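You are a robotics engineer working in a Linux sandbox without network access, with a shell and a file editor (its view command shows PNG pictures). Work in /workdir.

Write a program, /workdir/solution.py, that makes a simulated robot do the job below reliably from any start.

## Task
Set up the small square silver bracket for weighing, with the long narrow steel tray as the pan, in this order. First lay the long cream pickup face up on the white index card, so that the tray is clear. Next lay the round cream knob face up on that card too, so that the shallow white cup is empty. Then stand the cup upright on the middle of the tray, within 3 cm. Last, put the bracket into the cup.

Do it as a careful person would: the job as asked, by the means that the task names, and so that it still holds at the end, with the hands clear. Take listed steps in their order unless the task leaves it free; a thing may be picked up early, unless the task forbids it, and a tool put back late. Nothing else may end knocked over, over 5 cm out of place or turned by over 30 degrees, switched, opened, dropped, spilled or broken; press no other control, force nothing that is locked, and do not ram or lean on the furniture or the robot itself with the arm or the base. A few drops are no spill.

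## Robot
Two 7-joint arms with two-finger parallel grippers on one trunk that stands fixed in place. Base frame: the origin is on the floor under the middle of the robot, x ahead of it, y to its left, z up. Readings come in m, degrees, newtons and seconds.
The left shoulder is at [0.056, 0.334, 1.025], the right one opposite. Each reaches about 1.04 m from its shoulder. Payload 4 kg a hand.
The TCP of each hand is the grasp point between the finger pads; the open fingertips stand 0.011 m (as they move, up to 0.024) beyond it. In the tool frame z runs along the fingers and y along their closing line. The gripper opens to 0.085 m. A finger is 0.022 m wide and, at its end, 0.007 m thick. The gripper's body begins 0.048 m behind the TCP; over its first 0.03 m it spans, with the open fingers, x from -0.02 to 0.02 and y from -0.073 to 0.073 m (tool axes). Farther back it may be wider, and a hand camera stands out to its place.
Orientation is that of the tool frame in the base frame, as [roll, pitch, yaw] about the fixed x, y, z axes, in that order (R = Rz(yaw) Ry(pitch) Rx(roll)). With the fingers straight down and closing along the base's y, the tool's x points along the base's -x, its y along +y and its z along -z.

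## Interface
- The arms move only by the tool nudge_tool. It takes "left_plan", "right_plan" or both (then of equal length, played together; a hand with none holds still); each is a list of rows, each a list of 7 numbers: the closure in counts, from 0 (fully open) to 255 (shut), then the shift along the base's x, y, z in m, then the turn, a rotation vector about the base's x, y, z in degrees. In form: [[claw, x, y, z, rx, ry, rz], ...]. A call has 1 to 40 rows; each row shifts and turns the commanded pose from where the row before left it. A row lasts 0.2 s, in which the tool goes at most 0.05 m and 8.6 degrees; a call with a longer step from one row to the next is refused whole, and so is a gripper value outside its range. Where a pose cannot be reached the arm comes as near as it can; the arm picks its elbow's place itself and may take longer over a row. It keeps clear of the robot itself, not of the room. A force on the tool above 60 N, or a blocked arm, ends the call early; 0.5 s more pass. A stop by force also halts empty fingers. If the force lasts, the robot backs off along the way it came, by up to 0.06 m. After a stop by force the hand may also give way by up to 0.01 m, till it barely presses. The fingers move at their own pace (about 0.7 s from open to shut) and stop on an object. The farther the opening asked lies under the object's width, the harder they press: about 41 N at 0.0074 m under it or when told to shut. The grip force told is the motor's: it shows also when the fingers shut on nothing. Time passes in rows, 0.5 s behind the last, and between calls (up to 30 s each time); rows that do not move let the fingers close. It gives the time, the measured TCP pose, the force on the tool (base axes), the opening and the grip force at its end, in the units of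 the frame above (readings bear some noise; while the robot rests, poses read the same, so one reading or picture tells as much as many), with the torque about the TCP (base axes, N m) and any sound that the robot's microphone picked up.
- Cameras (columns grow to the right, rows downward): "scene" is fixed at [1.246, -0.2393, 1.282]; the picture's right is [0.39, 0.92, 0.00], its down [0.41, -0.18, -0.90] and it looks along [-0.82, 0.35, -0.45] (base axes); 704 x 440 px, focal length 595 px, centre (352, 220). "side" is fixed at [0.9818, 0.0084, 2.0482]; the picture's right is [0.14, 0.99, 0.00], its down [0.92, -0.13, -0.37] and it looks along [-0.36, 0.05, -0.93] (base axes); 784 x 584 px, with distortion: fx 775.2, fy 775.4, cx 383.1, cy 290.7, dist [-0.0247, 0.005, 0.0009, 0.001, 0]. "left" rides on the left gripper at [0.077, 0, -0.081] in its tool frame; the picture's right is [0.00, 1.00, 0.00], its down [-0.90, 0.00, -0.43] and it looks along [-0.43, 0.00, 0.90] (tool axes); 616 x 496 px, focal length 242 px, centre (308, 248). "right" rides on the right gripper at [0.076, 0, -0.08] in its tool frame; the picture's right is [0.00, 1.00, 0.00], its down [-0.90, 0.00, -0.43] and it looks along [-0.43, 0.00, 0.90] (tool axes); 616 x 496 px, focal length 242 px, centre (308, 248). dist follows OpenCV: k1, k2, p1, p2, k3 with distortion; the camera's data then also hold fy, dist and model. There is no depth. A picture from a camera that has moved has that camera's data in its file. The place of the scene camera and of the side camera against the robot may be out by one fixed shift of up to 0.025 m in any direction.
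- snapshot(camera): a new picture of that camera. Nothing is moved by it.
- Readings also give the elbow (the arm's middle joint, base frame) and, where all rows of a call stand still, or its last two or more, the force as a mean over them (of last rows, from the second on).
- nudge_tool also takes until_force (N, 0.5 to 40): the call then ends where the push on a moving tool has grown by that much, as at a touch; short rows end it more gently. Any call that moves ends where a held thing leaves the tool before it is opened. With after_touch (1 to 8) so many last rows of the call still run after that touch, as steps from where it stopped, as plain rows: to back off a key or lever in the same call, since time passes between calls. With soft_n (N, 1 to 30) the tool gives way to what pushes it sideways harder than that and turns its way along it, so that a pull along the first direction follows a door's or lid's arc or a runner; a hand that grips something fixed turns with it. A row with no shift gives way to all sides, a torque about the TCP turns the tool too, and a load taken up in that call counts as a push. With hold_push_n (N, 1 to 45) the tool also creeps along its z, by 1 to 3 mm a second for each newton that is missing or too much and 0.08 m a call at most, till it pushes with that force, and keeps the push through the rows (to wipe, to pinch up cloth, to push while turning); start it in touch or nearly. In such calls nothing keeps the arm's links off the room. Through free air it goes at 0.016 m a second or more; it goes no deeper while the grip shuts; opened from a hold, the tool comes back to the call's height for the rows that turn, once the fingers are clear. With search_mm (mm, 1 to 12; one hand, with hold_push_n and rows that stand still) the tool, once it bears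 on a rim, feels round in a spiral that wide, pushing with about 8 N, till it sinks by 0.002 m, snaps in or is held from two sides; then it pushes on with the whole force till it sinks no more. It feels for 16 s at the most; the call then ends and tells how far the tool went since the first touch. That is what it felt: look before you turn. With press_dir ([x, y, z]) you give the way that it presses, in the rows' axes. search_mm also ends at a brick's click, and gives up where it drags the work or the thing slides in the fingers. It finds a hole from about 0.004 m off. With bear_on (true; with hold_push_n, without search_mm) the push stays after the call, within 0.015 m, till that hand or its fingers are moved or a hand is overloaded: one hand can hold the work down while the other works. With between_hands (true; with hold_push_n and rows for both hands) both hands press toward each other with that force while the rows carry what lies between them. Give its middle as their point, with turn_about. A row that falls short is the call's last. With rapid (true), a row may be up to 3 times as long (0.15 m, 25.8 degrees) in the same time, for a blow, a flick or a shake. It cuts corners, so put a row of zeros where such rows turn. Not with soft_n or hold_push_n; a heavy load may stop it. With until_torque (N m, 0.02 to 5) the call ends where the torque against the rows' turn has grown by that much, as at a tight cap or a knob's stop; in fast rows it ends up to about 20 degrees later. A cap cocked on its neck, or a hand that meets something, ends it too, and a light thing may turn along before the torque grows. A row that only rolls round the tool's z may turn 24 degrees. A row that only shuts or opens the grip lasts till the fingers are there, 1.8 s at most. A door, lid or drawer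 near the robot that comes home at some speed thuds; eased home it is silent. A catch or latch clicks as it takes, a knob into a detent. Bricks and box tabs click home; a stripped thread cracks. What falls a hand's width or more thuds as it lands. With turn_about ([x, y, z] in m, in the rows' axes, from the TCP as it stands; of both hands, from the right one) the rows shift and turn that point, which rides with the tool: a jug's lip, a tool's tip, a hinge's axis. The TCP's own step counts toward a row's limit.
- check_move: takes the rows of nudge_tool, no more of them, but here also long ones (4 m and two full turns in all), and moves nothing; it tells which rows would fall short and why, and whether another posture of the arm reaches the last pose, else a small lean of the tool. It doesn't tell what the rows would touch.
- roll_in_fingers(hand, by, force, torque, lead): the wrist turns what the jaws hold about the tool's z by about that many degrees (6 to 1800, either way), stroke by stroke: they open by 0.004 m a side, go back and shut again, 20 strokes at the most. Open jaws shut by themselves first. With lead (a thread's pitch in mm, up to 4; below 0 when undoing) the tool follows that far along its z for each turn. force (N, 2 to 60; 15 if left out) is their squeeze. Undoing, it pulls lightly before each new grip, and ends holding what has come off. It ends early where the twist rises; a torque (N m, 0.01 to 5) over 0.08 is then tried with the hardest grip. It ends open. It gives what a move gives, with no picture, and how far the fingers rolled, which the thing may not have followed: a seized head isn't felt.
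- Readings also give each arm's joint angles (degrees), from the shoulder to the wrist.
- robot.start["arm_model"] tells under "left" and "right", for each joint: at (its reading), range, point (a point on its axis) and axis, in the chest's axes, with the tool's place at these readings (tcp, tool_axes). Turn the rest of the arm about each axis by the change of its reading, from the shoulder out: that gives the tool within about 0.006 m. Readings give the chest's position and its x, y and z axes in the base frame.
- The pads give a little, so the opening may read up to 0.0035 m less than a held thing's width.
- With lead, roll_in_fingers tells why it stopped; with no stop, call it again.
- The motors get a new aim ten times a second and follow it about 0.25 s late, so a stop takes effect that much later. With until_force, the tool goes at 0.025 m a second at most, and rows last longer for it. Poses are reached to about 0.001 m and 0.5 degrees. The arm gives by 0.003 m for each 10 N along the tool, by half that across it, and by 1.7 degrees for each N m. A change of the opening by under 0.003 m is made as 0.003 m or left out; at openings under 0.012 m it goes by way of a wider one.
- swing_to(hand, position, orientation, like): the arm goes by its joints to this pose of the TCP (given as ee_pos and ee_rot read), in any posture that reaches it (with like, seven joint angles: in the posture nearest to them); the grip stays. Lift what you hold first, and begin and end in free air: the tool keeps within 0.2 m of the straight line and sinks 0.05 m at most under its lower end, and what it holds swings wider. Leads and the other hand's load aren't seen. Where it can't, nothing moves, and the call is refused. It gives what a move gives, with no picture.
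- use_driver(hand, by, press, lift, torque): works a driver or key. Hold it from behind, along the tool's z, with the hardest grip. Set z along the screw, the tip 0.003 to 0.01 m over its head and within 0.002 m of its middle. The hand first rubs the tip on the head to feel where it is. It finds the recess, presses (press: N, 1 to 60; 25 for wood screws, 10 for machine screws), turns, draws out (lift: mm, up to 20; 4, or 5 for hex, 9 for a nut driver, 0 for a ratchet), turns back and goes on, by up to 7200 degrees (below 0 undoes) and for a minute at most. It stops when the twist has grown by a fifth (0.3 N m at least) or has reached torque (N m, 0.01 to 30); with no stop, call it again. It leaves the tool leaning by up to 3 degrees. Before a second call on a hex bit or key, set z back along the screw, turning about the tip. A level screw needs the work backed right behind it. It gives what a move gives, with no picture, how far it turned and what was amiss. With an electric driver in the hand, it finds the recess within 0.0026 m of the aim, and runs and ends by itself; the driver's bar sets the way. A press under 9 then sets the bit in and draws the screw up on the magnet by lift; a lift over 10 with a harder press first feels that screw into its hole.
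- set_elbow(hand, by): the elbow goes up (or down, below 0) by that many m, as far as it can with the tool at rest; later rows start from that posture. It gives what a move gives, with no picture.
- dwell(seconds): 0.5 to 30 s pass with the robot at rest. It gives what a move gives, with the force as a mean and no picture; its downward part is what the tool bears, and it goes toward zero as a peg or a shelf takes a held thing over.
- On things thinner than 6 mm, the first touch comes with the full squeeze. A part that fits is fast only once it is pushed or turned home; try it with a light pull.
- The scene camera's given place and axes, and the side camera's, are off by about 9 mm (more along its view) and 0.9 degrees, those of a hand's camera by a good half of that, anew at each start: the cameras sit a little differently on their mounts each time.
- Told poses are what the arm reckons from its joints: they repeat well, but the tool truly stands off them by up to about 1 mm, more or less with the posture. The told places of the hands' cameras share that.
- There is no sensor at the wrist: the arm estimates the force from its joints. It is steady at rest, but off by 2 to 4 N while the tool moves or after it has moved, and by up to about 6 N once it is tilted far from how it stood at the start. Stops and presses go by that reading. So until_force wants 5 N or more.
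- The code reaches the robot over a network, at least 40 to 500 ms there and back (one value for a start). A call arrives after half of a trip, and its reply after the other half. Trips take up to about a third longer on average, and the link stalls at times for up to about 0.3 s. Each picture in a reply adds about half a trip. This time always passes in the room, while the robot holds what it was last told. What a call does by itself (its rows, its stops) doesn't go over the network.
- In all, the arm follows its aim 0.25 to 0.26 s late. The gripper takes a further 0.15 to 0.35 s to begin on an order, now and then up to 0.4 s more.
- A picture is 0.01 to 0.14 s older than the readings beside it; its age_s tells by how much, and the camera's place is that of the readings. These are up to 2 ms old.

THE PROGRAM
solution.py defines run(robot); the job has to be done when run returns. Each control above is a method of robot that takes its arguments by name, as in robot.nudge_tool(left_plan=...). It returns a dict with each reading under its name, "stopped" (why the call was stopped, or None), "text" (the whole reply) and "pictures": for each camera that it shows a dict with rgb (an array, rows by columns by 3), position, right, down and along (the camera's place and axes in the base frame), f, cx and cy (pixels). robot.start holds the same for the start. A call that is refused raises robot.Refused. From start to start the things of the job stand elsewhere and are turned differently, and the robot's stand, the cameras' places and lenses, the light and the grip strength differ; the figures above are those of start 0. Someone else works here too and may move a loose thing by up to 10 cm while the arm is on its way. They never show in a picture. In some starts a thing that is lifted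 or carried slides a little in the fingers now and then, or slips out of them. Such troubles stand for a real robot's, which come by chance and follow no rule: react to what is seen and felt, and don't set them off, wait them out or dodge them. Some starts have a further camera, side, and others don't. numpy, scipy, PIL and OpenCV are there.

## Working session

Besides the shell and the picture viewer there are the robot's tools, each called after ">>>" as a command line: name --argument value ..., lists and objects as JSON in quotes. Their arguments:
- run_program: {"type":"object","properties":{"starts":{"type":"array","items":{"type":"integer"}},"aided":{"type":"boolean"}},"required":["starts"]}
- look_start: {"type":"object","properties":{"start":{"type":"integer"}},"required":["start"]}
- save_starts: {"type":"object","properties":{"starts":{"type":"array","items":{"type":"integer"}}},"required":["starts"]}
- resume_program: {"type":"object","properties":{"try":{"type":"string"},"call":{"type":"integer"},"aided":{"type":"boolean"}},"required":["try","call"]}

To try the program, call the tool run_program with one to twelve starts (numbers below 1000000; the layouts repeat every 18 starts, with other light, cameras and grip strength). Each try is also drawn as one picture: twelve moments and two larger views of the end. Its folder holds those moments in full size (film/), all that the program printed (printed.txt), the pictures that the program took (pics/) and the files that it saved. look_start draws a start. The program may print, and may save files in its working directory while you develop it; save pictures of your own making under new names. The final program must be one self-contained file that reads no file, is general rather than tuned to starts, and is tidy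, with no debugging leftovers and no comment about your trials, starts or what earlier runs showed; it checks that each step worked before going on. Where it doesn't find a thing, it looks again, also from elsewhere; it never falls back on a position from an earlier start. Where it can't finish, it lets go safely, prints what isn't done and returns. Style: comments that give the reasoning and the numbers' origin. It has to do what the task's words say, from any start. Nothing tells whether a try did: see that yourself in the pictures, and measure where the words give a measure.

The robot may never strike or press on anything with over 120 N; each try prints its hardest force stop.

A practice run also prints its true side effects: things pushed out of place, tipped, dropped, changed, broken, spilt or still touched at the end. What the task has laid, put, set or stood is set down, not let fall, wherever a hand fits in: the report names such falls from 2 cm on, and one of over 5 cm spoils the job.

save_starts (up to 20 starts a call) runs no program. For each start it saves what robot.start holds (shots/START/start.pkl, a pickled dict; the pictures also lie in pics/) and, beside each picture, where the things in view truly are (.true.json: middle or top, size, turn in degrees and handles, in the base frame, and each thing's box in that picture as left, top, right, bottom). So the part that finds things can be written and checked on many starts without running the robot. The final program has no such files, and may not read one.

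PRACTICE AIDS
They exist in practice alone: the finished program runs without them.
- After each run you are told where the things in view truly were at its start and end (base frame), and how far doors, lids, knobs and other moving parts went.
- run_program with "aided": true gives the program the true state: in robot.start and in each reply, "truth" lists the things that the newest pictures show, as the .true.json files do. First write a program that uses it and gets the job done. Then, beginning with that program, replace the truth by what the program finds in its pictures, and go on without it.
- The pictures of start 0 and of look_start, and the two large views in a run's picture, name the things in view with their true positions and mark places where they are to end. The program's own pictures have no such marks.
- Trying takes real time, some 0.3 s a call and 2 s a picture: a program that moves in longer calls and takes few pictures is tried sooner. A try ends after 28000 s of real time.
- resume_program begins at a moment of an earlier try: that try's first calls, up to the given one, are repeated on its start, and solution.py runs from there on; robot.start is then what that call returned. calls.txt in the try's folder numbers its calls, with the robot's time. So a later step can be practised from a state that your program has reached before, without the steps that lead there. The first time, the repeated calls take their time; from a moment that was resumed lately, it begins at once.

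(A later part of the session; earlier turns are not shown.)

```bash
cd /workdir && cat src/d_scene.py src/e_plan.py
```

```text
# ------------------------------------------------------------------ the scene

# A fit counts from here on. The things themselves score 0.55 to 0.9 in clear
# views; each limit lies above what other edges on the bench give that outline.
ENOUGH = {"card": 0.62, "tray": 0.42, "cup": 0.4, "pickup": 0.42, "knob": 0.55, "bracket": 0.55,
          "upturned knob": 0.5, "tipped knob": 0.38, "tipped pickup": 0.45}
CLUTTER_HEIGHT = 0.02       # allowed for small things that are not part of the job
MOVED = 0.11                # someone else may move a thing by up to 10 cm


class Scene:
    """Where the things were last seen, and where the bench is bare."""

    def __init__(self):
        self.bench = 0.0                # its height, once that has been measured
        self.things = {}
        self.missing = set(KINDS)       # those that the last search did not find
        self.grid = Grid(BENCH_MIDDLE, BENCH_HALF_SIZE, 0.003)
        self.bare = self.off_clutter = np.zeros(self.grid.shape)

    def rests(self, kind):
        """What a thing may rest on other than the bench, uppermost first, each
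        with the height of the thing's underside there."""
        # The cup is wider than the tray, so it stands on the tray's rim.
        floors = {"card": {}, "tray": {}, "cup": {"tray": TRAY_HEIGHT}}.get(
            kind, {"cup": CUP_FLOOR, "tray": TRAY_FLOOR})
        return [(self.things[name], self.things[name].base + floor)
                for name, floor in floors.items() if name in self.things]

    def base_at(self, kind, xy):
        return next((base for vessel, base in self.rests(kind) if vessel.outside(xy) < 0),
                    self.bench)

    def fits(self, form, views, middle, half_size):
        """The best few fits in an area, on the bench and in the vessels."""
        kind, areas = kind_of(form), [(self.bench, middle, half_size)]
        for vessel, base in self.rests(kind):
            low = np.maximum(vessel.rim().min(0), np.subtract(middle, half_size))
            high = np.minimum(vessel.rim().max(0), np.add(middle, half_size))
            if np.all(low < high):
                areas.append((base, (low + high) / 2, (high - low) / 2))
        return [fitted(form, views, self.base_at(kind, xy), xy, yaw)
                for area in areas for xy, yaw in candidates(form, views, *area)]

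    def uncovered(self, kind, views):
        """The views less what lies on a thing or beside it and might pass for a part of it."""
        covers = {"card": ("cup", "pickup"), "tray": ("cup", "pickup"), "knob": ("pickup",)}
        things = [self.things[name] for name in covers.get(kind, ()) if name in self.things]
        return [view.behind(things) for view in views]

    def find(self, kind, views, anywhere=False):
        """The thing as the views show it, right side up, or None. It is sought where
        it was last seen, then as far as it may have been moved, or else anywhere."""
        known, views, rated = self.things.get(kind), self.uncovered(kind, views), []
        if known and known.form == kind:
            near = self.fits(kind, views, known.xy, 0.006)
            near.append(fitted(kind, views, self.base_at(kind, known.xy), known.xy, known.yaw))
            # With a long thing's ends out of sight, any place along its sides fits,
            # so each millimetre from the last place costs 0.01.
            stayed = max(near, key=lambda fit: fit.score
                         - 10 * np.linalg.norm(fit.xy - known.xy) * fit.seen)
            # Where a thing is expected, a third of its outline will do, and a
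            # quarter of that may be washed out by glare.
            rating = stayed.score / max(stayed.seen, 0.35)
            if rating > ENOUGH[kind] + 0.15:
                return stayed
            rated.append((rating / 0.75, stayed))
        area = (BENCH_MIDDLE, BENCH_HALF_SIZE) if anywhere else (known.xy, MOVED)
        rated += [(fit.rating, fit) for fit in self.fits(kind, views, *area)]
        rating, best = max(rated, key=lambda pair: pair[0])
        return best if rating >= ENOUGH[kind] else None

    def likeliest(self, kind, views, middle):
        """A thing's best fit around a place, whichever way up it lies."""
        views = self.uncovered(kind, views)
        return max((fit for form in SHAPES if kind_of(form) == kind
                    for fit in self.fits(form, views, middle, MOVED)),
                   key=lambda fit: fit.rating / ENOUGH[fit.form])

    def search(self, kinds, views):
        """Find these things anew, vessels before what may lie in them."""
        for kind in [kind for kind in KINDS if kind in kinds]:
            thing = self.find(kind, views, anywhere=True)
            if thing:
                self.note(thing)
            else:
                self.missing.add(kind)

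    def note(self, thing):
        self.things[thing.kind] = thing
        self.missing.discard(thing.kind)

    def survey(self, views):
        self.search(KINDS, views)
        self._map_clutter(views)

    def _map_clutter(self, views):
        """Bare bench is what has no strong edge and the bench's own colour."""
        plain, count = np.zeros(self.grid.shape), np.zeros(self.grid.shape)
        row = self.things["tray"].xy[0] if "tray" in self.things else BENCH_MIDDLE[0]
        for view in views:
            image, valid = view.from_above(self.grid, self.bench, blur(view.rgb, 1.0))
            image = np.log(image.astype(np.float32) + 20)
            light = image.mean(2)
            # Most of what is seen beyond the tray is bench, and none of it floor.
            sample = valid & (self.grid.points[..., 0] > row)
            if not sample.any():
                continue
            tint = image - light[..., None]
            plain += (valid & (np.hypot(*np.gradient(light)) < 0.08)
                      & (np.abs(light - np.median(light[sample])) < 0.55)
                      & (np.linalg.norm(tint - np.median(tint[sample], 0), axis=2) < 0.09))
            count += valid
        plain = plain > count / 2

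        def distance_within(mask):
            return cv2.distanceTransform(mask.astype(np.uint8), cv2.DIST_L2, 5) * self.grid.cell

        # Specks and stains are thinner than three cells.
        plain = cv2.morphologyEx(plain.astype(np.uint8), cv2.MORPH_CLOSE, np.ones((3, 3))) > 0
        self.bare = distance_within(np.pad(plain[1:-1, 1:-1], 1))
        for thing in self.things.values():
            # A thing is smeared over the plane by about its height.
            plain |= thing.outside(self.grid.points) < 0.008 + thing.top - self.bench
        self.off_clutter = distance_within(plain | (count == 0))

    def lookup(self, layer, xy):
        cells = np.rint((xy - self.grid.origin) / self.grid.cell).astype(int)
        cells = np.clip(cells, 0, np.array(self.grid.shape) - 1)
        return layer[cells[..., 0], cells[..., 1]]

    def others(self, kind):
        """The job's things that may be in this one's way."""
        return [thing for thing in self.things.values() if thing.kind not in (kind, "card")]

    def clearance(self, points, kind):
        """The room that points have to the job's other things and to clutter. Heights
        are known three times as well as places, so room above counts threefold."""
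        xy, z = points[..., :2], points[..., 2]
        room = np.full(z.shape, 0.05)
        for thing in self.others(kind):
            room = np.minimum(room, np.maximum(thing.off_solid(xy), 3 * (z - thing.top)))
        above = z - self.bench - CLUTTER_HEIGHT
        return room, np.maximum(self.lookup(self.off_clutter, xy), 3 * above)

    def ground(self, xy, kind, margin):
        """The height of whatever else lies within `margin` of each point."""
        top = self.bench + CLUTTER_HEIGHT * (self.lookup(self.off_clutter, xy) < margin)
        for thing in self.others(kind):
            top = np.maximum(top, np.where(thing.outside(xy) < margin, thing.top, self.bench))
        return top

    def bare_spots(self, kind):
        """Places 3 cm apart with bare bench around the thing, and room for the
        fingers where they stand out beyond it."""
        points = self.grid.points[::10, ::10].reshape(-1, 2)
        room = np.min([self.lookup(self.bare, points)]
                      + [thing.outside(points) for thing in self.things.values()
                         if thing.kind != kind], axis=0)
        needed = np.max(SHAPES[kind][0]) + (0.013 if kind == "pickup" else 0.028)
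        return [Spot(xy, self.bench) for xy in points[room > needed]]


# ------------------------------------------------------------------ planning

HOVER = 0.075       # back along the fingers from a grip, to look with open fingers
GAP = 0.008         # between each pad and the thing, before a grip and after it
# Room under a carried thing. It is kept small, so that a thing that slips has
# under 5 cm to fall. The pickup's ends and the cup's far side may hang lower.
CARRY_ROOM = {"pickup": 0.012, "knob": 0.008, "cup": 0.016, "bracket": 0.007}
# Plans are compared by their costs, of which a slight drawback adds about 1.
CRAMPED = 12.0      # the cost of too little room for the fingers


@dataclass(frozen=True, eq=False)
class Pose:
    tcp: np.ndarray
    heading: float
    lean: float

    @property
    def axes(self):
        return tool_axes(self.heading, self.lean)

    def back(self, distance):
        return replace(self, tcp=self.tcp - distance * self.axes[:, 2])

    def up(self, height):
        return replace(self, tcp=self.tcp + height * UP)

    def out(self, distance):
        return replace(self, tcp=self.tcp + [distance, 0, 0])

    def rows_to(self, goal, step):
        """How many rows it takes to a goal, at `step` and 7 degrees a row."""
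        turn = math.hypot(goal.heading - self.heading, goal.lean - self.lean)
        return math.ceil(max(np.linalg.norm(goal.tcp - self.tcp) / step, turn / 7, 1))

    def line_to(self, goal, rows):
        # Headings are not wrapped, so the wrist never turns through its end stop.
        return [Pose(*values) for values in zip(
            *(np.linspace(a, b, rows + 1)[1:] for a, b in (
                (self.tcp, goal.tcp), (self.heading, goal.heading), (self.lean, goal.lean))))]


def turned(offsets, headings):
    """Points (..., 3) turned about z by each heading: (headings, ..., 3)."""
    turns = Rotation.from_euler("z", np.reshape(headings, (-1, 1)), degrees=True).as_matrix()
    return np.einsum("nij,...j->n...i", turns, offsets)


class Reach:
    """What an arm can reach, from its model: the wrist has to lie within the
    length of upper arm and forearm from the shoulder."""

    def __init__(self, start, hand):
        model = start["arm_model"][hand]
        shoulder, elbow, wrist = np.array(model["point"])[[1, 3, 5]]
        self.shoulder = start["chest position"] + shoulder @ np.array(start["chest axes"])
        self.length = np.linalg.norm(elbow - shoulder) + np.linalg.norm(wrist - elbow)
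        self.hand_length = np.linalg.norm(model["tcp"] - wrist)

    def bearing(self, xy):
        way = np.asarray(xy)[..., :2] - self.shoulder[:2]
        return np.degrees(np.arctan2(way[..., 1], way[..., 0]))

    def spare(self, tcps, ways):
        """How much farther the arm could stretch or fold, with the fingers pointing
        these ways. It keeps 15 mm, so that the elbow stays bent, and at the elbow's
        stop the wrist is still 0.25 m from the shoulder."""
        span = np.linalg.norm(tcps - self.hand_length * ways - self.shoulder, axis=-1)
        return np.minimum(self.length - 0.015 - span, span - 0.25)


@dataclass(frozen=True, eq=False)
class Grip:
    """A way to hold a thing. Unless there is a `flip`, the lean stays the same
    from picking up to setting down, so the thing stays level."""
    form: str
    lean: float
    width: float            # between the pads
    toe: float              # the fingertips' lowest corner above the thing's underside
    depth: float            # and under the height at which the pads bear on it
    tcp: np.ndarray         # the TCP from the middle of its underside, at heading 0
    yaw: float = 0.0        # the thing's yaw less the heading
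    gap: float = GAP
    flip: float = 0.0       # the change of lean that turns a fallen knob over
    cost: float = 0.0

    @property
    def kind(self):
        return kind_of(self.form)

    @property
    def opening(self):
        return min(self.width + 2 * self.gap, WIDEST)

    @property
    def landed(self):
        """The grip after its flip. The knob then stands on an edge, with its middle
        about 11 mm up, and settles into its next form when it is let go."""
        if not self.flip:
            return self
        lever = self.tcp - SHAPES[self.form][2] / 2 * UP
        return replace(self, form="knob" if self.form == "tipped knob" else "tipped knob", flip=0,
                       lean=self.lean + self.flip,
                       tcp=Rotation.from_euler("y", -self.flip, degrees=True).apply(lever) + 0.011 * UP)

    def pose(self, xy, base, heading):
        return Pose(at_height(xy, base) + turned(self.tcp, heading)[0], heading, self.lean)

    def fingers(self):
        """Points on the gripper's body and in the space that the fingers sweep as they
        close, from the same origin as `tcp`. A finger is 7 mm thick at its end and
        twice that from 20 mm up."""
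        tip = tip_reach(self.width)
        points = [(x * FINGER_HALF_WIDTH, sign * y, tip - up)
                  for up, thick in ((0, 0.007), (0.01, 0.007), (0.02, 0.015), (0.04, 0.025))
                  for y in np.linspace(self.width / 2, self.opening / 2 + thick, 5)
                  for x in (-1, 0, 1) for sign in (1, -1)]
        points += [(x, y, z) for x, z in ((-0.02, -0.048), (0.02, -0.048), (-0.045, -0.1), (0.09, -0.07))
                   for y in np.linspace(-0.073, 0.073, 7)]
        return self.tcp + np.array(points) @ tool_axes(0, self.lean).T


def pinch(form, lean, width, toe, contact, ahead=0.0, aside=0.0, cost=0.0, **more):
    """The grip whose pads bear on a thing at the height `contact`, with the thing's
    middle so far ahead of them and to their left. Upright fingers cost least."""
    sin, cos, depth = math.sin(math.radians(lean)), math.cos(math.radians(lean)), contact - toe
    # At that height the leaning pad spans from `rear` to `front` of its lowest corner.
    rear = -depth * sin / cos
    front = min(depth * cos / max(sin, 1e-6), (2 * FINGER_HALF_WIDTH - depth * sin) / cos)
    corner = np.array([-(rear + front) / 2 - ahead, -aside, toe])
    tcp = corner - tool_axes(0, lean) @ [-FINGER_HALF_WIDTH, 0, tip_reach(width)]
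    return Grip(form, lean, width, toe, depth, tcp, cost=cost + (lean / 20) ** 2, **more)


def grips(form):
    """The ways to hold a thing, cheapest first: deep grips and wide gaps cost least."""
    leans = range(0, 41 if form == "pickup" else 36, 5)
    if form == "pickup":
        # Across the cover or, failing that, by its round ends, over the ears. Low down,
        # or from above the tray's rim where that is in the way.
        above_rim = TRAY_HEIGHT - TRAY_FLOOR + 0.0012
        ways = [dict(width=2 * half, toe=toe, contact=(toe + PICKUP_HEIGHT) / 2, yaw=yaw,
                     cost=cost + 1.5 * (toe == above_rim))
                for half, yaw, low, cost in ((COVER_HALF[1], 0, 0.004, 0), (COVER_HALF[0], 90, 0.005, 3))
                for toe in (low, above_rim)]
    elif form == "knob":
        # By the skirt, which is its widest part and on top.
        ways = [dict(width=2 * KNOB_RADIUS, toe=toe, contact=KNOB_HEIGHT - 0.001, gap=gap,
                     ahead=ahead, cost=(gap < GAP) + 200 * abs(ahead) + 200 * (toe - 0.003))
                for gap in (GAP, 0.004) for ahead in (0, -0.005, 0.005) for toe in (0.003, 0.009)]
    elif form in FALLEN:
        # It topples into its next form once it is tilted past its edge: that takes 25
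        # degrees from its side and 65 from its skirt. Where there is no room for the
        # leans that this calls for, it is first moved as it lies, if need be by its faces.
        if form == "tipped knob":
            holds = [(2 * KNOB_RADIUS, 0, 55), (2 * KNOB_RADIUS, 180, -55),
                     (2 * KNOB_RADIUS, 0, 0), (2 * KNOB_RADIUS, 180, 0),
                     (0.014, 90, 0), (0.014, 270, 0)]
        else:
            holds = [(0.02, 180, -75), (0.02, 180, 0)]
        ways = [dict(width=width, toe=toe, contact=0.011, yaw=yaw, flip=flip, ahead=ahead, gap=gap,
                     cost=12 * (flip == 0) + (gap < GAP))
                for width, yaw, flip in holds
                for toe, gap, ahead in ([(0.003, GAP, 0), (0.003, 0.004, 0)] if flip else
                                        [(0.007, 0.004, ahead) for ahead in (0, -0.005, 0.005)])]
        leans = range(0, 61, 5)
    elif form == "cup":
        # It is wider than the gripper opens, so by its wall, which is curved and
        # keeps the flat pads 5 mm apart.
        ways = [dict(width=0.005, toe=0.011, contact=0.022,
                     aside=sign * (CUP_RADIUS - CUP_WALL / 2)) for sign in (1, -1)]
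    else:
        # With the fingertips just off the bench. Its two bent edges are best, as the
        # others are mere sheet if it lies on its back.
        ways = [dict(width=2 * half, toe=0.0008, contact=0.002, yaw=yaw, ahead=ahead, gap=gap,
                     cost=cost + (gap < GAP) + 150 * abs(ahead))
                for half, yaw, cost in ((BRACKET_HALF[0], 90, 0), (BRACKET_HALF[1], 0, 4))
                for ahead in (0, -0.007, 0.007) for gap in (GAP, 0.004)]
        # Upright pads ride up over so thin a thing; leaning ones catch it with a corner.
        leans = range(15, 46, 5)
    # Beyond these leans the camera or the wrist comes too near the bench.
    return sorted((pinch(form, lean, **way) for way in ways for lean in leans
                   if -20 <= lean + way.get("flip", 0) <= 60), key=lambda grip: grip.cost)


@dataclass(frozen=True, eq=False)
class Spot:
    """A place for a thing; with no yaw it may be turned any way."""
    xy: np.ndarray
    base: float
    yaw: float = None
    cost: float = 0.0


@dataclass(frozen=True, eq=False)
class Plan:
    hand: str
    grip: Grip
    pick_heading: float
    spot: Spot
    place_heading: float
    cost: float


class Planner:
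    def __init__(self, scene, reach):
        self.scene, self.reach = scene, reach
        self.failed = []        # plans whose grip or look did not work

    def stance(self, hand, grip, spots):
        """The cheapest (cost, spot, heading) for a hand to be at one of the spots
        with this grip. The cost is infinite where it can't."""
        reach, options = self.reach[hand], []
        for spot in spots:
            # The last joint turns 175 degrees either way from the arm's bearing.
            bearing = float(reach.bearing(spot.xy))
            swings = (np.arange(-120, 121, 15) if spot.yaw is None else
                      wrap(spot.yaw - grip.yaw + np.arange(0, 360, period(grip.form)) - bearing))
            options += [(spot, bearing + swing, spot.cost + (swing / 150) ** 2)
                        for swing in swings if abs(swing) <= 135]
        if not options:
            return math.inf, None, None
        origins = np.array([at_height(spot.xy, spot.base) for spot, _, _ in options])
        headings, cost = (np.array([option[k] for option in options]) for k in (1, 2))
        tcps = origins + turned(grip.tcp, headings)
        ways = turned(tool_axes(0, grip.lean)[:, 2], headings)
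        spare = reach.spare(np.array([tcps, tcps + 0.05 * UP, tcps - HOVER * ways]), ways).min(0)
        room, clutter = (values.min(1) for values in self.scene.clearance(
            origins[:, None] + turned(grip.fingers(), headings), grip.kind))
        # Places are known to about 2 mm; with less room than that the fingers may land on
        # something. Clutter is mapped more roughly, so it is only shunned.
        cost = (cost + np.clip(1 - spare / 0.02, 0, 1) + np.clip(1 - room / 0.008, 0, 1)
                + CRAMPED * (room < 0.002) + CRAMPED * (room < 0)
                + 2 * np.clip(1 - clutter / 0.008, 0, 1))
        cost[spare < 0] = math.inf
        best = int(cost.argmin())
        return cost[best], options[best][0], options[best][1]

    def direct(self, thing, spots, ways=None):
        """The best way for one hand to take a thing to one of the spots, if any,
        with its usual grips or with these."""
        here = [Spot(thing.xy, thing.base, None if thing.form in ROUND else thing.yaw)]
        best = None
        for grip, hand in itertools.product(ways or grips(thing.form), HANDS):
            if best and grip.cost >= best.cost:
                break
            pick_cost, _, pick_heading = self.stance(hand, grip, here)
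            # After a failure another side, lean or hand is tried, which also changes the glare.
            pick_cost += sum(2 * (plan.grip.yaw == grip.yaw)
                             + (plan.hand == hand and abs(plan.grip.lean - grip.lean) < 10)
                             for plan in self.failed if plan.grip.kind == grip.kind)
            if grip.cost + pick_cost < (best.cost if best else math.inf):
                place_cost, spot, place_heading = self.stance(hand, grip.landed, spots)
                cost = grip.cost + pick_cost + place_cost
                if cost < (best.cost if best else math.inf):
                    best = Plan(hand, grip, pick_heading, spot, place_heading, cost)
        return best

    def best(self, thing, spots):
        """The next move toward the spots, and whether it ends there. Where no
        hand reaches both places well, the thing goes by way of the bare bench."""
        plan = self.direct(thing, spots)
        best, final = plan, True
        second_grip_cost = 3.0
        total = plan.cost if plan else math.inf
        if total > second_grip_cost + 1:
            def farther_shoulder(spot):
                return max(np.linalg.norm(spot.xy - r.shoulder[:2]) for r in self.reach.values())

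            for stop in sorted(self.scene.bare_spots(thing.kind), key=farther_shoulder)[:6]:
                first = self.direct(thing, [stop])
                if first is None or np.linalg.norm(stop.xy - thing.xy) < 0.05:
                    continue
                second = self.direct(replace(thing, xy=stop.xy, base=stop.base,
                                             yaw=first.place_heading + first.grip.yaw), spots)
                if second and first.cost + second.cost + second_grip_cost < total:
                    best, final, total = first, False, first.cost + second.cost + second_grip_cost
        return best, final

    def route(self, hand, grip, start, goal):
        """The poses by which to carry a thing, always just over what lies on the way.
        A thing that slips is easiest to pick up again from the bare bench, so the way
        may bend out from the robot to keep off the tray and the other things."""
        # The thing's underside and the fingers, in the tool's axes.
        underside = at_height(flat(spun(OUTLINES[grip.form], grip.yaw)[::4, :1]), 0.0)
        load = (np.vstack([underside, grip.fingers()]) - grip.tcp) @ tool_axes(0, grip.lean)
        routes = []
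        for first, last in itertools.product((0, 0.07, 0.12), repeat=2):
            corners = [start, start.out(first), goal.out(last), goal]
            line = [start] + [pose for a, b in zip(corners, corners[1:])
                              for pose in a.line_to(b, a.rows_to(b, 0.018))]
            tcps, axes = np.array([pose.tcp for pose in line]), np.array([pose.axes for pose in line])
            loads = load @ axes.transpose(0, 2, 1)
            ground = self.scene.ground(tcps[:, None, :2] + loads[..., :2], grip.kind, 0.012)
            heights = (ground - loads[..., 2]).max(1) + CARRY_ROOM[grip.kind]
            # Climb by 8 mm a row. The arm rounds its path by about a row, so each
            # height holds a row longer.
            apart = np.abs(np.subtract.outer(*[np.arange(len(line))] * 2))
            tcps[:, 2] = (heights - 0.008 * np.maximum(apart - 1, 0)).max(1)
            # A row over something counts as much as five over the bench.
            length = len(line) + 4 * (ground.max(1) > self.scene.bench).sum()
            too_far = self.reach[hand].spare(tcps, axes[..., 2]).min() < 0
            routes.append(((too_far, length), [replace(pose, tcp=tcp) for pose, tcp in zip(line, tcps)]))
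        return min(routes, key=lambda route: route[0])[1]
```

```bash
cd /workdir && cat src/f_arms.py
```

```text
# ------------------------------------------------------------------ the arms

TOUCH = 6.0     # N; the force estimate wanders by up to 4 N while the tool moves


class Arms:
    """Moves the hands by poses and takes their pictures."""

    def __init__(self, robot):
        self.robot, self.readings = robot, robot.start
        self.claw = dict.fromkeys(HANDS, 0)
        self.mount = dict.fromkeys(HANDS, np.zeros(6))

    def axes(self, hand):
        return Rotation.from_euler("xyz", self.readings[f"{hand}_ee_rot"], degrees=True).as_matrix()

    def pose(self, hand):
        axes = self.axes(hand)
        return Pose(np.array(self.readings[f"{hand}_ee_pos"]),
                    math.degrees(math.atan2(axes[0, 1], -axes[1, 1])),
                    math.degrees(math.atan2(axes[2, 0], -axes[2, 2])))

    def opening(self, hand):
        return self.readings[f"{hand}_opening"]

    def view(self, hand):
        picture = self.robot.snapshot(camera=hand)["pictures"][hand]
        view = View(hand, picture, self.pose(hand).tcp, self.axes(hand), self.opening(hand))
        view.correct(self.mount[hand])
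        return view

    def swing(self, hand, pose):
        """Go to a pose by the joints, into the posture with the elbow up and the
        wrist's joints mid-range, from which every heading that is used is in reach."""
        self.readings = self.robot.swing_to(
            hand=hand, position=pose.tcp.tolist(), like=[0, 20, 0, 90, 0, 50, 0],
            orientation=Rotation.from_matrix(pose.axes).as_euler("xyz", degrees=True).tolist())

    def _rows(self, hand, path):
        tcp, axes, rows = self.pose(hand).tcp, self.axes(hand), []
        for pose in path:
            turn = Rotation.from_matrix(pose.axes @ axes.T).as_rotvec(degrees=True)
            rows.append([self.claw[hand], *(pose.tcp - tcp).tolist(), *turn.tolist()])
            tcp, axes = pose.tcp, pose.axes
        return rows

    def follow(self, paths, **guard):
        """Take hands along their paths, a pose a row. Returns why they stopped
        early, or None."""
        rows = {f"{hand}_plan": self._rows(hand, path) for hand, path in paths.items()}
        for first in range(0, max(map(len, rows.values())), 40):    # 40 rows a call
            self.readings = self.robot.nudge_tool(
                **{name: plan[first:first + 40] for name, plan in rows.items()}, **guard)
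            if self.readings["stopped"]:
                return self.readings["stopped"]
        return None

    def lines(self, goals, step):
        """Straight paths of equal length to the hands' goals."""
        rows = max(self.pose(hand).rows_to(goal, step) for hand, goal in goals.items())
        return {hand: self.pose(hand).line_to(goal, rows) for hand, goal in goals.items()}

    def go_along(self, paths):
        """A move through free air, which has to arrive."""
        stopped = self.follow(paths)
        if stopped:
            raise Trouble(stopped)
        for hand, path in paths.items():
            if np.linalg.norm(self.pose(hand).tcp - path[-1].tcp) > 0.008:
                raise Trouble(f"the {hand} hand fell short of its pose")

    def go(self, goals, step=0.035):
        self.go_along(self.lines(goals, step))

    def shift(self, hand, goal, step=0.012):
        """A short move, as far as it gets."""
        self.follow(self.lines({hand: goal}, step))

    def feel(self, hand, goal):
        """Creep to a pose; True if a touch ends it sooner. At 1.5 mm a row the
        stop's delay adds about 6 N, and the hand then eases off till it just rests."""
        return bool(self.follow(self.lines({hand: goal}, 0.0015), until_force=TOUCH))

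    def fingers(self, hand, opening):
        self.claw[hand] = claw_counts(opening)
        self.readings = self.robot.nudge_tool(
            **{f"{hand}_plan": [[self.claw[hand], 0, 0, 0, 0, 0, 0]] * 3})
```

```bash
cd /workdir && cat src/g_job.py
```

```text
# ------------------------------------------------------------------ the job

STEPS = {"pickup": "lay the pickup face up on the card",
         "knob": "lay the knob face up on the card",
         "cup": "stand the cup on the middle of the tray",
         "bracket": "put the bracket into the cup"}
GOES_TO = {"pickup": "card", "knob": "card", "cup": "tray", "bracket": "cup"}
MOST_MOVES = 24         # four are needed if all goes well
MOST_SEARCHES = 3       # in a row, for a thing that is not found

# Nearer than this to the cup's middle, the bracket leaves the fingers no room.
BESIDE_CUP = CUP_RADIUS + 0.035

# Poses of the left hand (x, y, z, heading, lean); the right one mirrors them.
# They stay about as high as the hands start. Wide turns and leans let the
# calibration tell a camera's shift from its tilt and from the bench's height.
ROUND_OF_VIEWS = ((0.62, 0.22, 1.08, 0, 25), (0.66, 0.16, 1.02, -70, 25),
                  (0.66, 0.22, 1.00, -10, 5), (0.66, 0.20, 1.02, 70, 15),
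                  (0.60, 0.18, 1.02, -10, 45), (0.50, 0.24, 1.06, 0, 25))
MORE_VIEWS = ((0.60, 0.34, 1.00, 20, 30), (0.68, 0.30, 0.98, -40, 20), (0.66, 0.15, 0.98, 20, 30))
PARKED = (0.48, 0.42, 1.08, 0, 10)
CLOSE_LEANS = (25, 10, 40)      # at 25 degrees a hand's camera looks straight down


def mirrored_poses(x, y, z, heading, lean, middle=0.0):
    return {hand: Pose(np.array([x, middle + side * y, z]), side * heading, lean)
            for hand, side in SIDE.items()}


class Job:
    def __init__(self, robot):
        self.arms = Arms(robot)
        self.mishaps = (Trouble, robot.Refused)
        self.reach = {hand: Reach(robot.start, hand) for hand in HANDS}
        self.scene = Scene()
        self.planner = Planner(self.scene, self.reach)
        self.held = None        # (hand, grip) while the fingers may have something
        self.just_slid = False

    # ---- looking

    def views_from(self, poses):
        views = []
        for pose in poses:
            self.arms.go(mirrored_poses(*pose))
            views += [self.arms.view(hand) for hand in HANDS]
        return views

    def prepare(self):
        """Bring the arms into their working posture, calibrate, and find the things."""
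        arms, scene, views = self.arms, self.scene, []
        self.take_posture()
        for poses in (ROUND_OF_VIEWS, MORE_VIEWS):
            views += self.views_from(poses)
            arms.mount, scene.bench, agreeing = calibrate(views)
            if agreeing >= 100:     # a sound calibration has several hundred
                break
        else:
            raise Trouble("the bench could not be made out in the pictures")
        scene.survey(views)
        # Pictures give the bench's height to 2 mm, which shifts all places by as
        # much. A touch gives it to 0.5 mm, and as the fingers will meet it.
        touches = [z for z in map(self.touch_bench, HANDS) if z and abs(z - scene.bench) < 0.005]
        if touches:
            arms.mount, scene.bench, _ = calibrate(views, float(np.mean(touches)))
            scene.survey(views)

    def touch_bench(self, hand):
        """The height at which the fingertips meet a bare spot, or None."""
        grip = pinch("bracket", lean=15, width=0.02, toe=0.0, contact=0.002)
        cost, spot, heading = self.planner.stance(hand, grip, self.handy_spots(grip.kind, [hand]))
        if cost == math.inf:
            return None
        pose = grip.pose(spot.xy, spot.base, heading)
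        with contextlib.suppress(*self.mishaps):
            self.travel(hand, pose.back(HOVER))
            self.arms.claw[hand] = claw_counts(grip.width)
            self.arms.go({hand: pose.up(0.01)}, 0.01)
            if self.arms.feel(hand, pose.up(-0.01)):
                return self.arms.pose(hand).tcp[2] - grip.tcp[2]
        return None

    def overview(self):
        """Find all things anew from above. For what is missing, look closely where
        it was last and into the vessels, and then from all around."""
        scene = self.scene
        self.raise_hands()
        x, y = np.clip(np.mean([thing.xy for thing in scene.things.values()] or [BENCH_MIDDLE], 0),
                       (0.56, -0.1), (0.76, 0.1))
        scene.survey(self.views_from([(x - 0.09, 0.19, 1.06, 0, 25, y),
                                      (x - 0.14, 0.16, 1.00, -10, 40, y)]))
        for kind in KINDS:
            places = [scene.things.get(kind)] + [vessel for vessel, _ in scene.rests(kind)]
            for place, lean in itertools.product(filter(None, places), CLOSE_LEANS):
                if kind in scene.missing:
                    scene.search([kind], self.close_view(place.xy, lean))
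        if "knob" in scene.things:
            self.inspect_knob()
        if scene.missing:
            self.raise_hands()
            scene.search(scene.missing, self.views_from(ROUND_OF_VIEWS + MORE_VIEWS))

    def close_view(self, xy, lean):
        """A view of a place from 20 cm off, or no view if that is out of reach.
        Glare differs with the lean."""
        hand = min(HANDS, key=lambda hand: np.linalg.norm(xy - self.reach[hand].shoulder[:2]))
        pose = Pose(at_height(xy, self.scene.bench + 0.04), float(self.reach[hand].bearing(xy)),
                    lean).back(HOVER)
        if self.reach[hand].spare(pose.tcp, pose.axes[:, 2]) < 0:
            return []
        self.travel(hand, pose)
        return [self.arms.view(hand)]

    def inspect_knob(self):
        """Seen aslant, a knob on its side may pass for an upright one or not show
        at all. So look down on it, and once more if it turns out to lie elsewhere."""
        xy = self.scene.things["knob"].xy
        for _ in range(3):
            knob = self.scene.likeliest_knob(
                [view for lean in CLOSE_LEANS for view in self.close_view(xy, lean)], xy)
            off, xy = np.linalg.norm(knob.xy - xy), knob.xy
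            if off < 0.02:
                break
        if knob.rating >= ENOUGH[knob.form]:
            self.scene.note(knob)

    def sees(self, kind, hand):
        """Find a thing anew with a hand that is near it; False if it does not show."""
        thing = self.scene.find(kind, [self.arms.view(hand)])
        if thing:
            self.scene.note(thing)
        return bool(thing)

    # ---- what is asked

    def done(self, kind):
        things = self.scene.things
        if {kind, GOES_TO[kind]} & self.scene.missing:
            return False
        thing, place = things[kind], things[GOES_TO[kind]]
        if kind == "cup":
            # Half of the 3 cm along the tray; across it the cup has to span both rims.
            return bool(np.all(np.abs(place.local(thing.xy)) < (0.015, 0.008)))
        if kind == "bracket":
            return place.outside(thing.xy) < -CUP_WALL - 0.005
        return thing.form == kind and place.outside(thing.rim()).max() < 0

    def next_step(self):
        return next((kind for kind in STEPS if not self.done(kind)), None)

    def spots(self, kind):
        """The places where a thing may end, for the planner to choose from."""
        place = self.scene.things[GOES_TO[kind]]
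        base = self.scene.base_at(kind, place.xy)
        if kind == "bracket":
            return [Spot(place.xy, base)]
        if kind == "cup":
            # With the hand square to the tray, its camera sees both of the tray's ends.
            return [Spot(place.xy, base, place.yaw + 90 + turn, (turn / 30) ** 2)
                    for turn in range(-60, 61, 15)]
        if kind == "pickup":
            # Along the card in one half of it, which leaves the other half to the
            # knob. The far half is better, as the hands lean in from the near one.
            spots = [Spot(place.world((u, v)), place.base, place.yaw + turn,
                          0.3 * (place.world((u, v))[0] < place.xy[0]) + abs(turn) / 20)
                     for u in (-0.008, 0.008) for v in (-0.014, 0.014) for turn in (-10, 0, 10)]
            # Where the reach calls for it, aslant toward one end.
            spots += [Spot(place.world((u, 0)), place.base, place.yaw + turn, 0.5 + abs(turn) / 25)
                      for u in (-0.018, 0.018) for turn in (-40, -25, 25, 40)]
        else:
            spots = [Spot(place.world((u, v)), place.base, None, 10 * math.hypot(u, v))
                     for u in np.linspace(-0.036, 0.036, 7) for v in np.linspace(-0.018, 0.018, 5)]

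        def room(spot):
            edge = spot.xy + flat(spun(OUTLINES[kind], spot.yaw or 0.0)[:, :1])
            return min((other.outside(edge).min() for other in self.scene.others(kind)), default=1)

        return [spot for spot in spots if room(spot) > 0.005]

    def spots_aside(self, kind, away_from):
        """The nearest bare places that keep well clear of another thing, even if
        that has been moved."""
        clear = MOVED + np.max(SHAPES[kind][0])
        spots = [replace(spot, cost=5 * np.linalg.norm(spot.xy - self.scene.things[kind].xy))
                 for spot in self.scene.bare_spots(kind)
                 if np.linalg.norm(spot.xy - away_from.xy) > clear]
        return sorted(spots, key=lambda spot: spot.cost)[:40]

    def handy_spots(self, kind, hands):
        """The bare places about 0.6 m from a shoulder, where any lean is in reach."""
        shoulders = np.array([self.reach[hand].shoulder[:2] for hand in hands])
        spots = [replace(spot, cost=5 * abs(np.linalg.norm(spot.xy - shoulders, axis=1) - 0.6).min())
                 for spot in self.scene.bare_spots(kind)]
        return sorted(spots, key=lambda spot: spot.cost)[:40]

    # ---- moving

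    def raise_hands(self, height=0.1):
        """Lift low hands to a height over the bench at which their tips clear all things."""
        for hand in HANDS:
            pose = self.arms.pose(hand)
            missing = self.scene.bench + height - pose.tcp[2]
            if missing > 0.005:
                # Drawing back a little keeps a stretched arm within its reach.
                self.arms.shift(hand, pose.back(0.02).up(missing), 0.02)
            self.arms.claw[hand] = 0

    def take_posture(self):
        """Bring the arms into their working posture, from which wide turns at a steep
        lean can lead them astray. A swing may dip by 5 cm, so they go up first."""
        self.raise_hands(0.16)
        for hand in HANDS * 2:      # twice, as one arm may be in the other's way at first
            with contextlib.suppress(*self.mishaps):
                self.arms.swing(hand, mirrored_poses(*ROUND_OF_VIEWS[0])[hand])

    def travel(self, hand, pose):
        """Take one empty hand to a pose above the things and park the other."""
        self.raise_hands()
        other, = set(HANDS) - {hand}
        parked = mirrored_poses(*PARKED)[other]
        if np.linalg.norm(self.arms.pose(other).tcp - parked.tcp) > 0.02:
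            self.arms.go({other: parked})
        self.arms.go({hand: pose})

    def pick(self, plan):
        """Take hold of the plan's thing, looking at it twice on the way down."""
        arms, scene, hand, grip, kind = self.arms, self.scene, plan.hand, plan.grip, plan.grip.kind

        def aim():
            thing, heading = scene.things[kind], plan.pick_heading
            if grip.form not in ROUND:
                # The bracket is so nearly square that its long side may be mistaken.
                heading += wrap(thing.yaw - grip.yaw - heading, 90)
            return grip.pose(thing.xy, thing.base, heading)

        def look():
            expected = scene.things[kind].xy
            if grip.form in FALLEN:
                return      # it can't be made out from here
            # Glare may hide a thing from here as well. If it has still been found at
            # its place after one such attempt, the grip has to tell.
            if not self.sees(kind, hand) and not retry:
                raise Trouble(f"the {kind} is not seen where it was")
            if np.linalg.norm(scene.things[kind].xy - expected) > 0.012:
                self.planner.failed.remove(plan)    # no fault of the plan's
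                raise Trouble(f"the {kind} has been moved")

        retry = any(failed.grip.kind == kind for failed in self.planner.failed)
        self.planner.failed.append(plan)            # till the grip holds
        self.travel(hand, aim().back(HOVER))
        look()
        # Stop 12 mm over the thing and its neighbours, for a last look.
        thing = scene.things[kind]
        over = max(scene.ground(thing.xy, kind, 0.04), thing.top) + 0.012 - thing.base - grip.toe
        arms.claw[hand] = claw_counts(grip.opening)
        arms.go({hand: aim().back(over / math.cos(math.radians(grip.lean)))}, 0.012)
        arms.fingers(hand, grip.opening)
        look()

        goal = aim()
        # The bracket is too thin for a computed height, so feel for what it lies on.
        if arms.feel(hand, goal.back(-0.012) if kind == "bracket" else goal):
            # The tips swing forward as they close, and would drag what they press on.
            lifted = arms.pose(hand).up(tip_reach(grip.width) - tip_reach(grip.opening) + 0.0008)
            if lifted.tcp[2] - goal.tcp[2] > max(grip.depth, 0.002):
                raise Trouble(f"the fingers met something on their way down to the {kind}")
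            arms.shift(hand, lifted)
        elif kind == "bracket":
            raise Trouble("the fingers felt no bench around the bracket")
        self.held = hand, grip
        arms.fingers(hand, grip.width - 0.008)      # 8 mm under gives the full squeeze
        self.check_grip()
        self.planner.failed.remove(plan)

    def check_grip(self):
        hand, grip = self.held
        # The pads give, so the opening may read up to 3.5 mm less than the width.
        if not -0.004 < self.arms.opening(hand) - grip.width < 0.005:
            raise Trouble(f"the {grip.kind} is not squarely between the fingers")

    def carry(self, spot, heading):
        """Take the held thing to above a spot."""
        hand, grip = self.held
        start = self.arms.pose(hand)
        path = self.planner.route(hand, grip, start, grip.pose(spot.xy, spot.base, heading))
        self.arms.go_along({hand: start.line_to(path[0], start.rows_to(path[0], 0.008)) + path})
        self.check_grip()
        self.scene.things[grip.kind] = Thing(grip.form, spot.xy, heading + grip.yaw,
                                             path[-1].tcp[2] - grip.tcp[2])

    def carry_to(self, spots):
        """Carry the held thing to the best of the spots; None if none is in reach."""
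        cost, spot, heading = self.planner.stance(*self.held, spots)
        if cost == math.inf:
            return None
        self.carry(spot, heading)
        return spot

    def set_down(self, spot):
        """Lower the held thing till it rests, let go, and see that it lies there."""
        (hand, grip), things = self.held, self.scene.things
        pose = self.arms.pose(hand)
        # Aim up to 2 mm too low, so that it surely rests; the arm gives that much at
        # 6 N. The fingertips stay 1 mm clear, or they would drag as they open.
        lower = min(0.002, grip.toe - 0.001)
        self.arms.feel(hand, pose.up(spot.base + grip.tcp[2] - lower - pose.tcp[2]))
        self.let_go()
        things[grip.kind] = replace(things[grip.kind], base=spot.base)
        if not self.sees(grip.kind, hand):
            raise Trouble(f"the {grip.kind} is not seen upright where it was set down")

    def let_go(self):
        hand, grip = self.held
        self.arms.fingers(hand, max(grip.opening, self.arms.opening(hand) + GAP))
        self.held = None
        self.arms.shift(hand, self.arms.pose(hand).back(HOVER))
        self.arms.fingers(hand, WIDEST)

    def put_down_here(self):
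        """After trouble: lower whatever the fingers may hold till it rests, and let go."""
        if self.held:
            hand, grip = self.held
            pose, things = self.arms.pose(hand), self.scene.things
            things[grip.kind] = replace(
                things[grip.kind], xy=(pose.tcp - turned(grip.tcp, pose.heading)[0])[:2])
            if self.arms.opening(hand) > grip.width - 0.004:
                self.arms.feel(hand, pose.up(self.scene.bench + grip.tcp[2] - pose.tcp[2]))
            self.let_go()

    def deliver(self, spot):
        """Set the held thing down on its place, following that if it has been moved."""
        (hand, grip), scene = self.held, self.scene
        kind, place = grip.kind, GOES_TO[grip.kind]
        for _ in range(3):
            old = scene.things[place]
            new = scene.find(place, [self.arms.view(hand).behind([scene.things[kind]])])
            if new is None:
                break
            scene.things[place] = new
            if not all(map(self.done, itertools.takewhile(kind.__ne__, STEPS))):
                break       # an earlier step has come undone with it
            if np.abs(new.outside(old.rim())).max() < 0.004:
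                self.set_down(spot)
                return
            spot = self.carry_to(self.spots(kind))
            if spot is None:
                break
        spot = self.carry_to(self.spots_aside(kind, old))
        if spot:
            self.set_down(spot)
        raise Trouble(f"the {place} has been moved")

    def need(self, *kinds):
        for kind in kinds:
            if kind in self.scene.missing:
                raise Trouble(f"the {kind} has not been found")

    def take(self, plan, kind):
        if plan is None:
            raise Trouble(f"no hand can take the {kind} where it has to go")
        self.pick(plan)
        self.held = plan.hand, plan.grip.landed
        self.carry(plan.spot, plan.place_heading)

    def set_aside(self, kind, spots):
        self.need(kind)
        plan = self.planner.direct(self.scene.things[kind], spots)
        self.take(plan, kind)
        self.set_down(plan.spot)

    def room_for_bracket(self):
        """Where the bracket has fallen so near the tray's wall that the fingers can't
        get at its bent edges: the place to slide it to. Else None."""
        self.need("bracket")
        bracket, tray = self.scene.things["bracket"], self.scene.things["tray"]
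        along, across = tray.local(bracket.xy)
        if tray.outside(bracket.xy) < 0:
            # On the middle line, halfway between the cup and the tray's end.
            xy = tray.world((math.copysign(0.115, along), 0))
            cramped = abs(across) > 0.008 or abs(wrap(bracket.yaw - tray.yaw, 180)) > 45
        else:
            # Outside it may lean steeply on the wall, so a grip comes first if one fits.
            xy = tray.world((along, math.copysign(TRAY_HALF[1] + 0.045, across)))
            plan = self.planner.direct(bracket, [Spot(xy, bracket.base)])
            cramped = (tray.outside(bracket.xy) < 0.025 and plan and plan.cost > CRAMPED
                       and self.scene.ground(xy, "bracket", 0.025) == self.scene.bench)
        return Spot(xy, bracket.base, tray.yaw) if cramped else None

    def slide_bracket(self, spot):
        """Draw the bracket to a spot under the shut fingertips, as one does a coin."""
        arms, bracket, tray = self.arms, self.scene.things["bracket"], self.scene.things["tray"]
        # Press 6 mm off its middle, away from the wall, on which it may be leaning.
        xy = max((bracket.xy + turn2(tray.yaw) @ (0, step) for step in (-0.006, 0, 0.006)),
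                 key=tray.off_solid)
        presses = [pinch("bracket", lean, 0.0, BRACKET_HEIGHT, BRACKET_HEIGHT, yaw=yaw, gap=0.0)
                   for lean in (15, 25, 35) for yaw in (0, 45, 90, 135)]
        plan = self.planner.direct(replace(bracket, xy=xy), [spot], presses)
        if plan is None:
            raise Trouble("no hand can slide the bracket clear of the tray's wall")
        hand, start = plan.hand, plan.grip.pose(xy, bracket.base, plan.pick_heading)
        self.travel(hand, start.back(HOVER))
        arms.fingers(hand, 0.0)
        arms.go({hand: start.up(TRAY_HEIGHT)}, 0.012)
        if arms.feel(hand, start.up(-0.008)):
            end = plan.grip.pose(spot.xy, spot.base, plan.place_heading)
            arms.follow(arms.lines({hand: end.up(arms.pose(hand).tcp[2] - end.tcp[2])}, 0.004),
                        hold_push_n=TOUCH, press_dir=[0, 0, -1])
        self.overview()

    def attempt(self, kind):
        """One move toward a step's goal."""
        things = self.scene.things
        self.need(GOES_TO[kind])
        place, bracket = things[GOES_TO[kind]], things.get("bracket")
        # A bracket that has fallen beside the cup or under it can't be got at. So the
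        # cup makes way for it, and it is cleared off before the cup comes back.
        apart = np.linalg.norm(bracket.xy - place.xy) if bracket else math.inf
        in_the_way = kind == "cup" and apart < BESIDE_CUP + 0.01 and not self.done("bracket")
        # A bracket that leans on the tray may not slide, so sliding and gripping take turns.
        may_slide, self.just_slid = not self.just_slid, False
        if kind == "bracket" and apart < BESIDE_CUP:
            self.set_aside("cup", self.spots_aside("cup", bracket))
        elif (kind == "bracket" or in_the_way) and may_slide and self.room_for_bracket():
            self.just_slid = True
            self.slide_bracket(self.room_for_bracket())
        elif in_the_way:
            self.set_aside("bracket", self.spots_aside("bracket", place))
        elif kind in things and things[kind].form in FALLEN:
            self.set_aside(kind, self.handy_spots(kind, HANDS))
        else:
            self.need(kind)
            plan, final = self.planner.best(things[kind], self.spots(kind))
            self.take(plan, kind)
            (self.deliver if final else self.set_down)(plan.spot)

    def work(self):
        """Always do the first step that does not hold, till a fresh look shows all done."""
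        look_first, searches = bool(self.scene.missing), 0
        for _ in range(MOST_MOVES):
            try:
                if look_first or self.next_step() is None:
                    self.overview()
                    searches = searches + 1 if self.scene.missing else 0
                    if self.next_step() is None or searches > MOST_SEARCHES:
                        return
                look_first = False
                self.attempt(self.next_step())
            except self.mishaps as mishap:
                print(f"Looking again: {mishap}")
                self.put_down_here()
                self.take_posture()
                look_first = True

    def finish(self):
        """Let go of anything still held, take the hands clear, and tell how it stands."""
        with contextlib.suppress(*self.mishaps):
            self.put_down_here()
            self.raise_hands()
            self.arms.go(mirrored_poses(*PARKED))
        left = [words for kind, words in STEPS.items() if not self.done(kind)]
        print("Not done: " + "; ".join(left) if left else "All four steps are done.")


def run(robot):
    job = Job(robot)
    try:
        job.prepare()
        job.work()
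    except job.mishaps as mishap:
        print(f"Giving up: {mishap}")
    job.finish()
```

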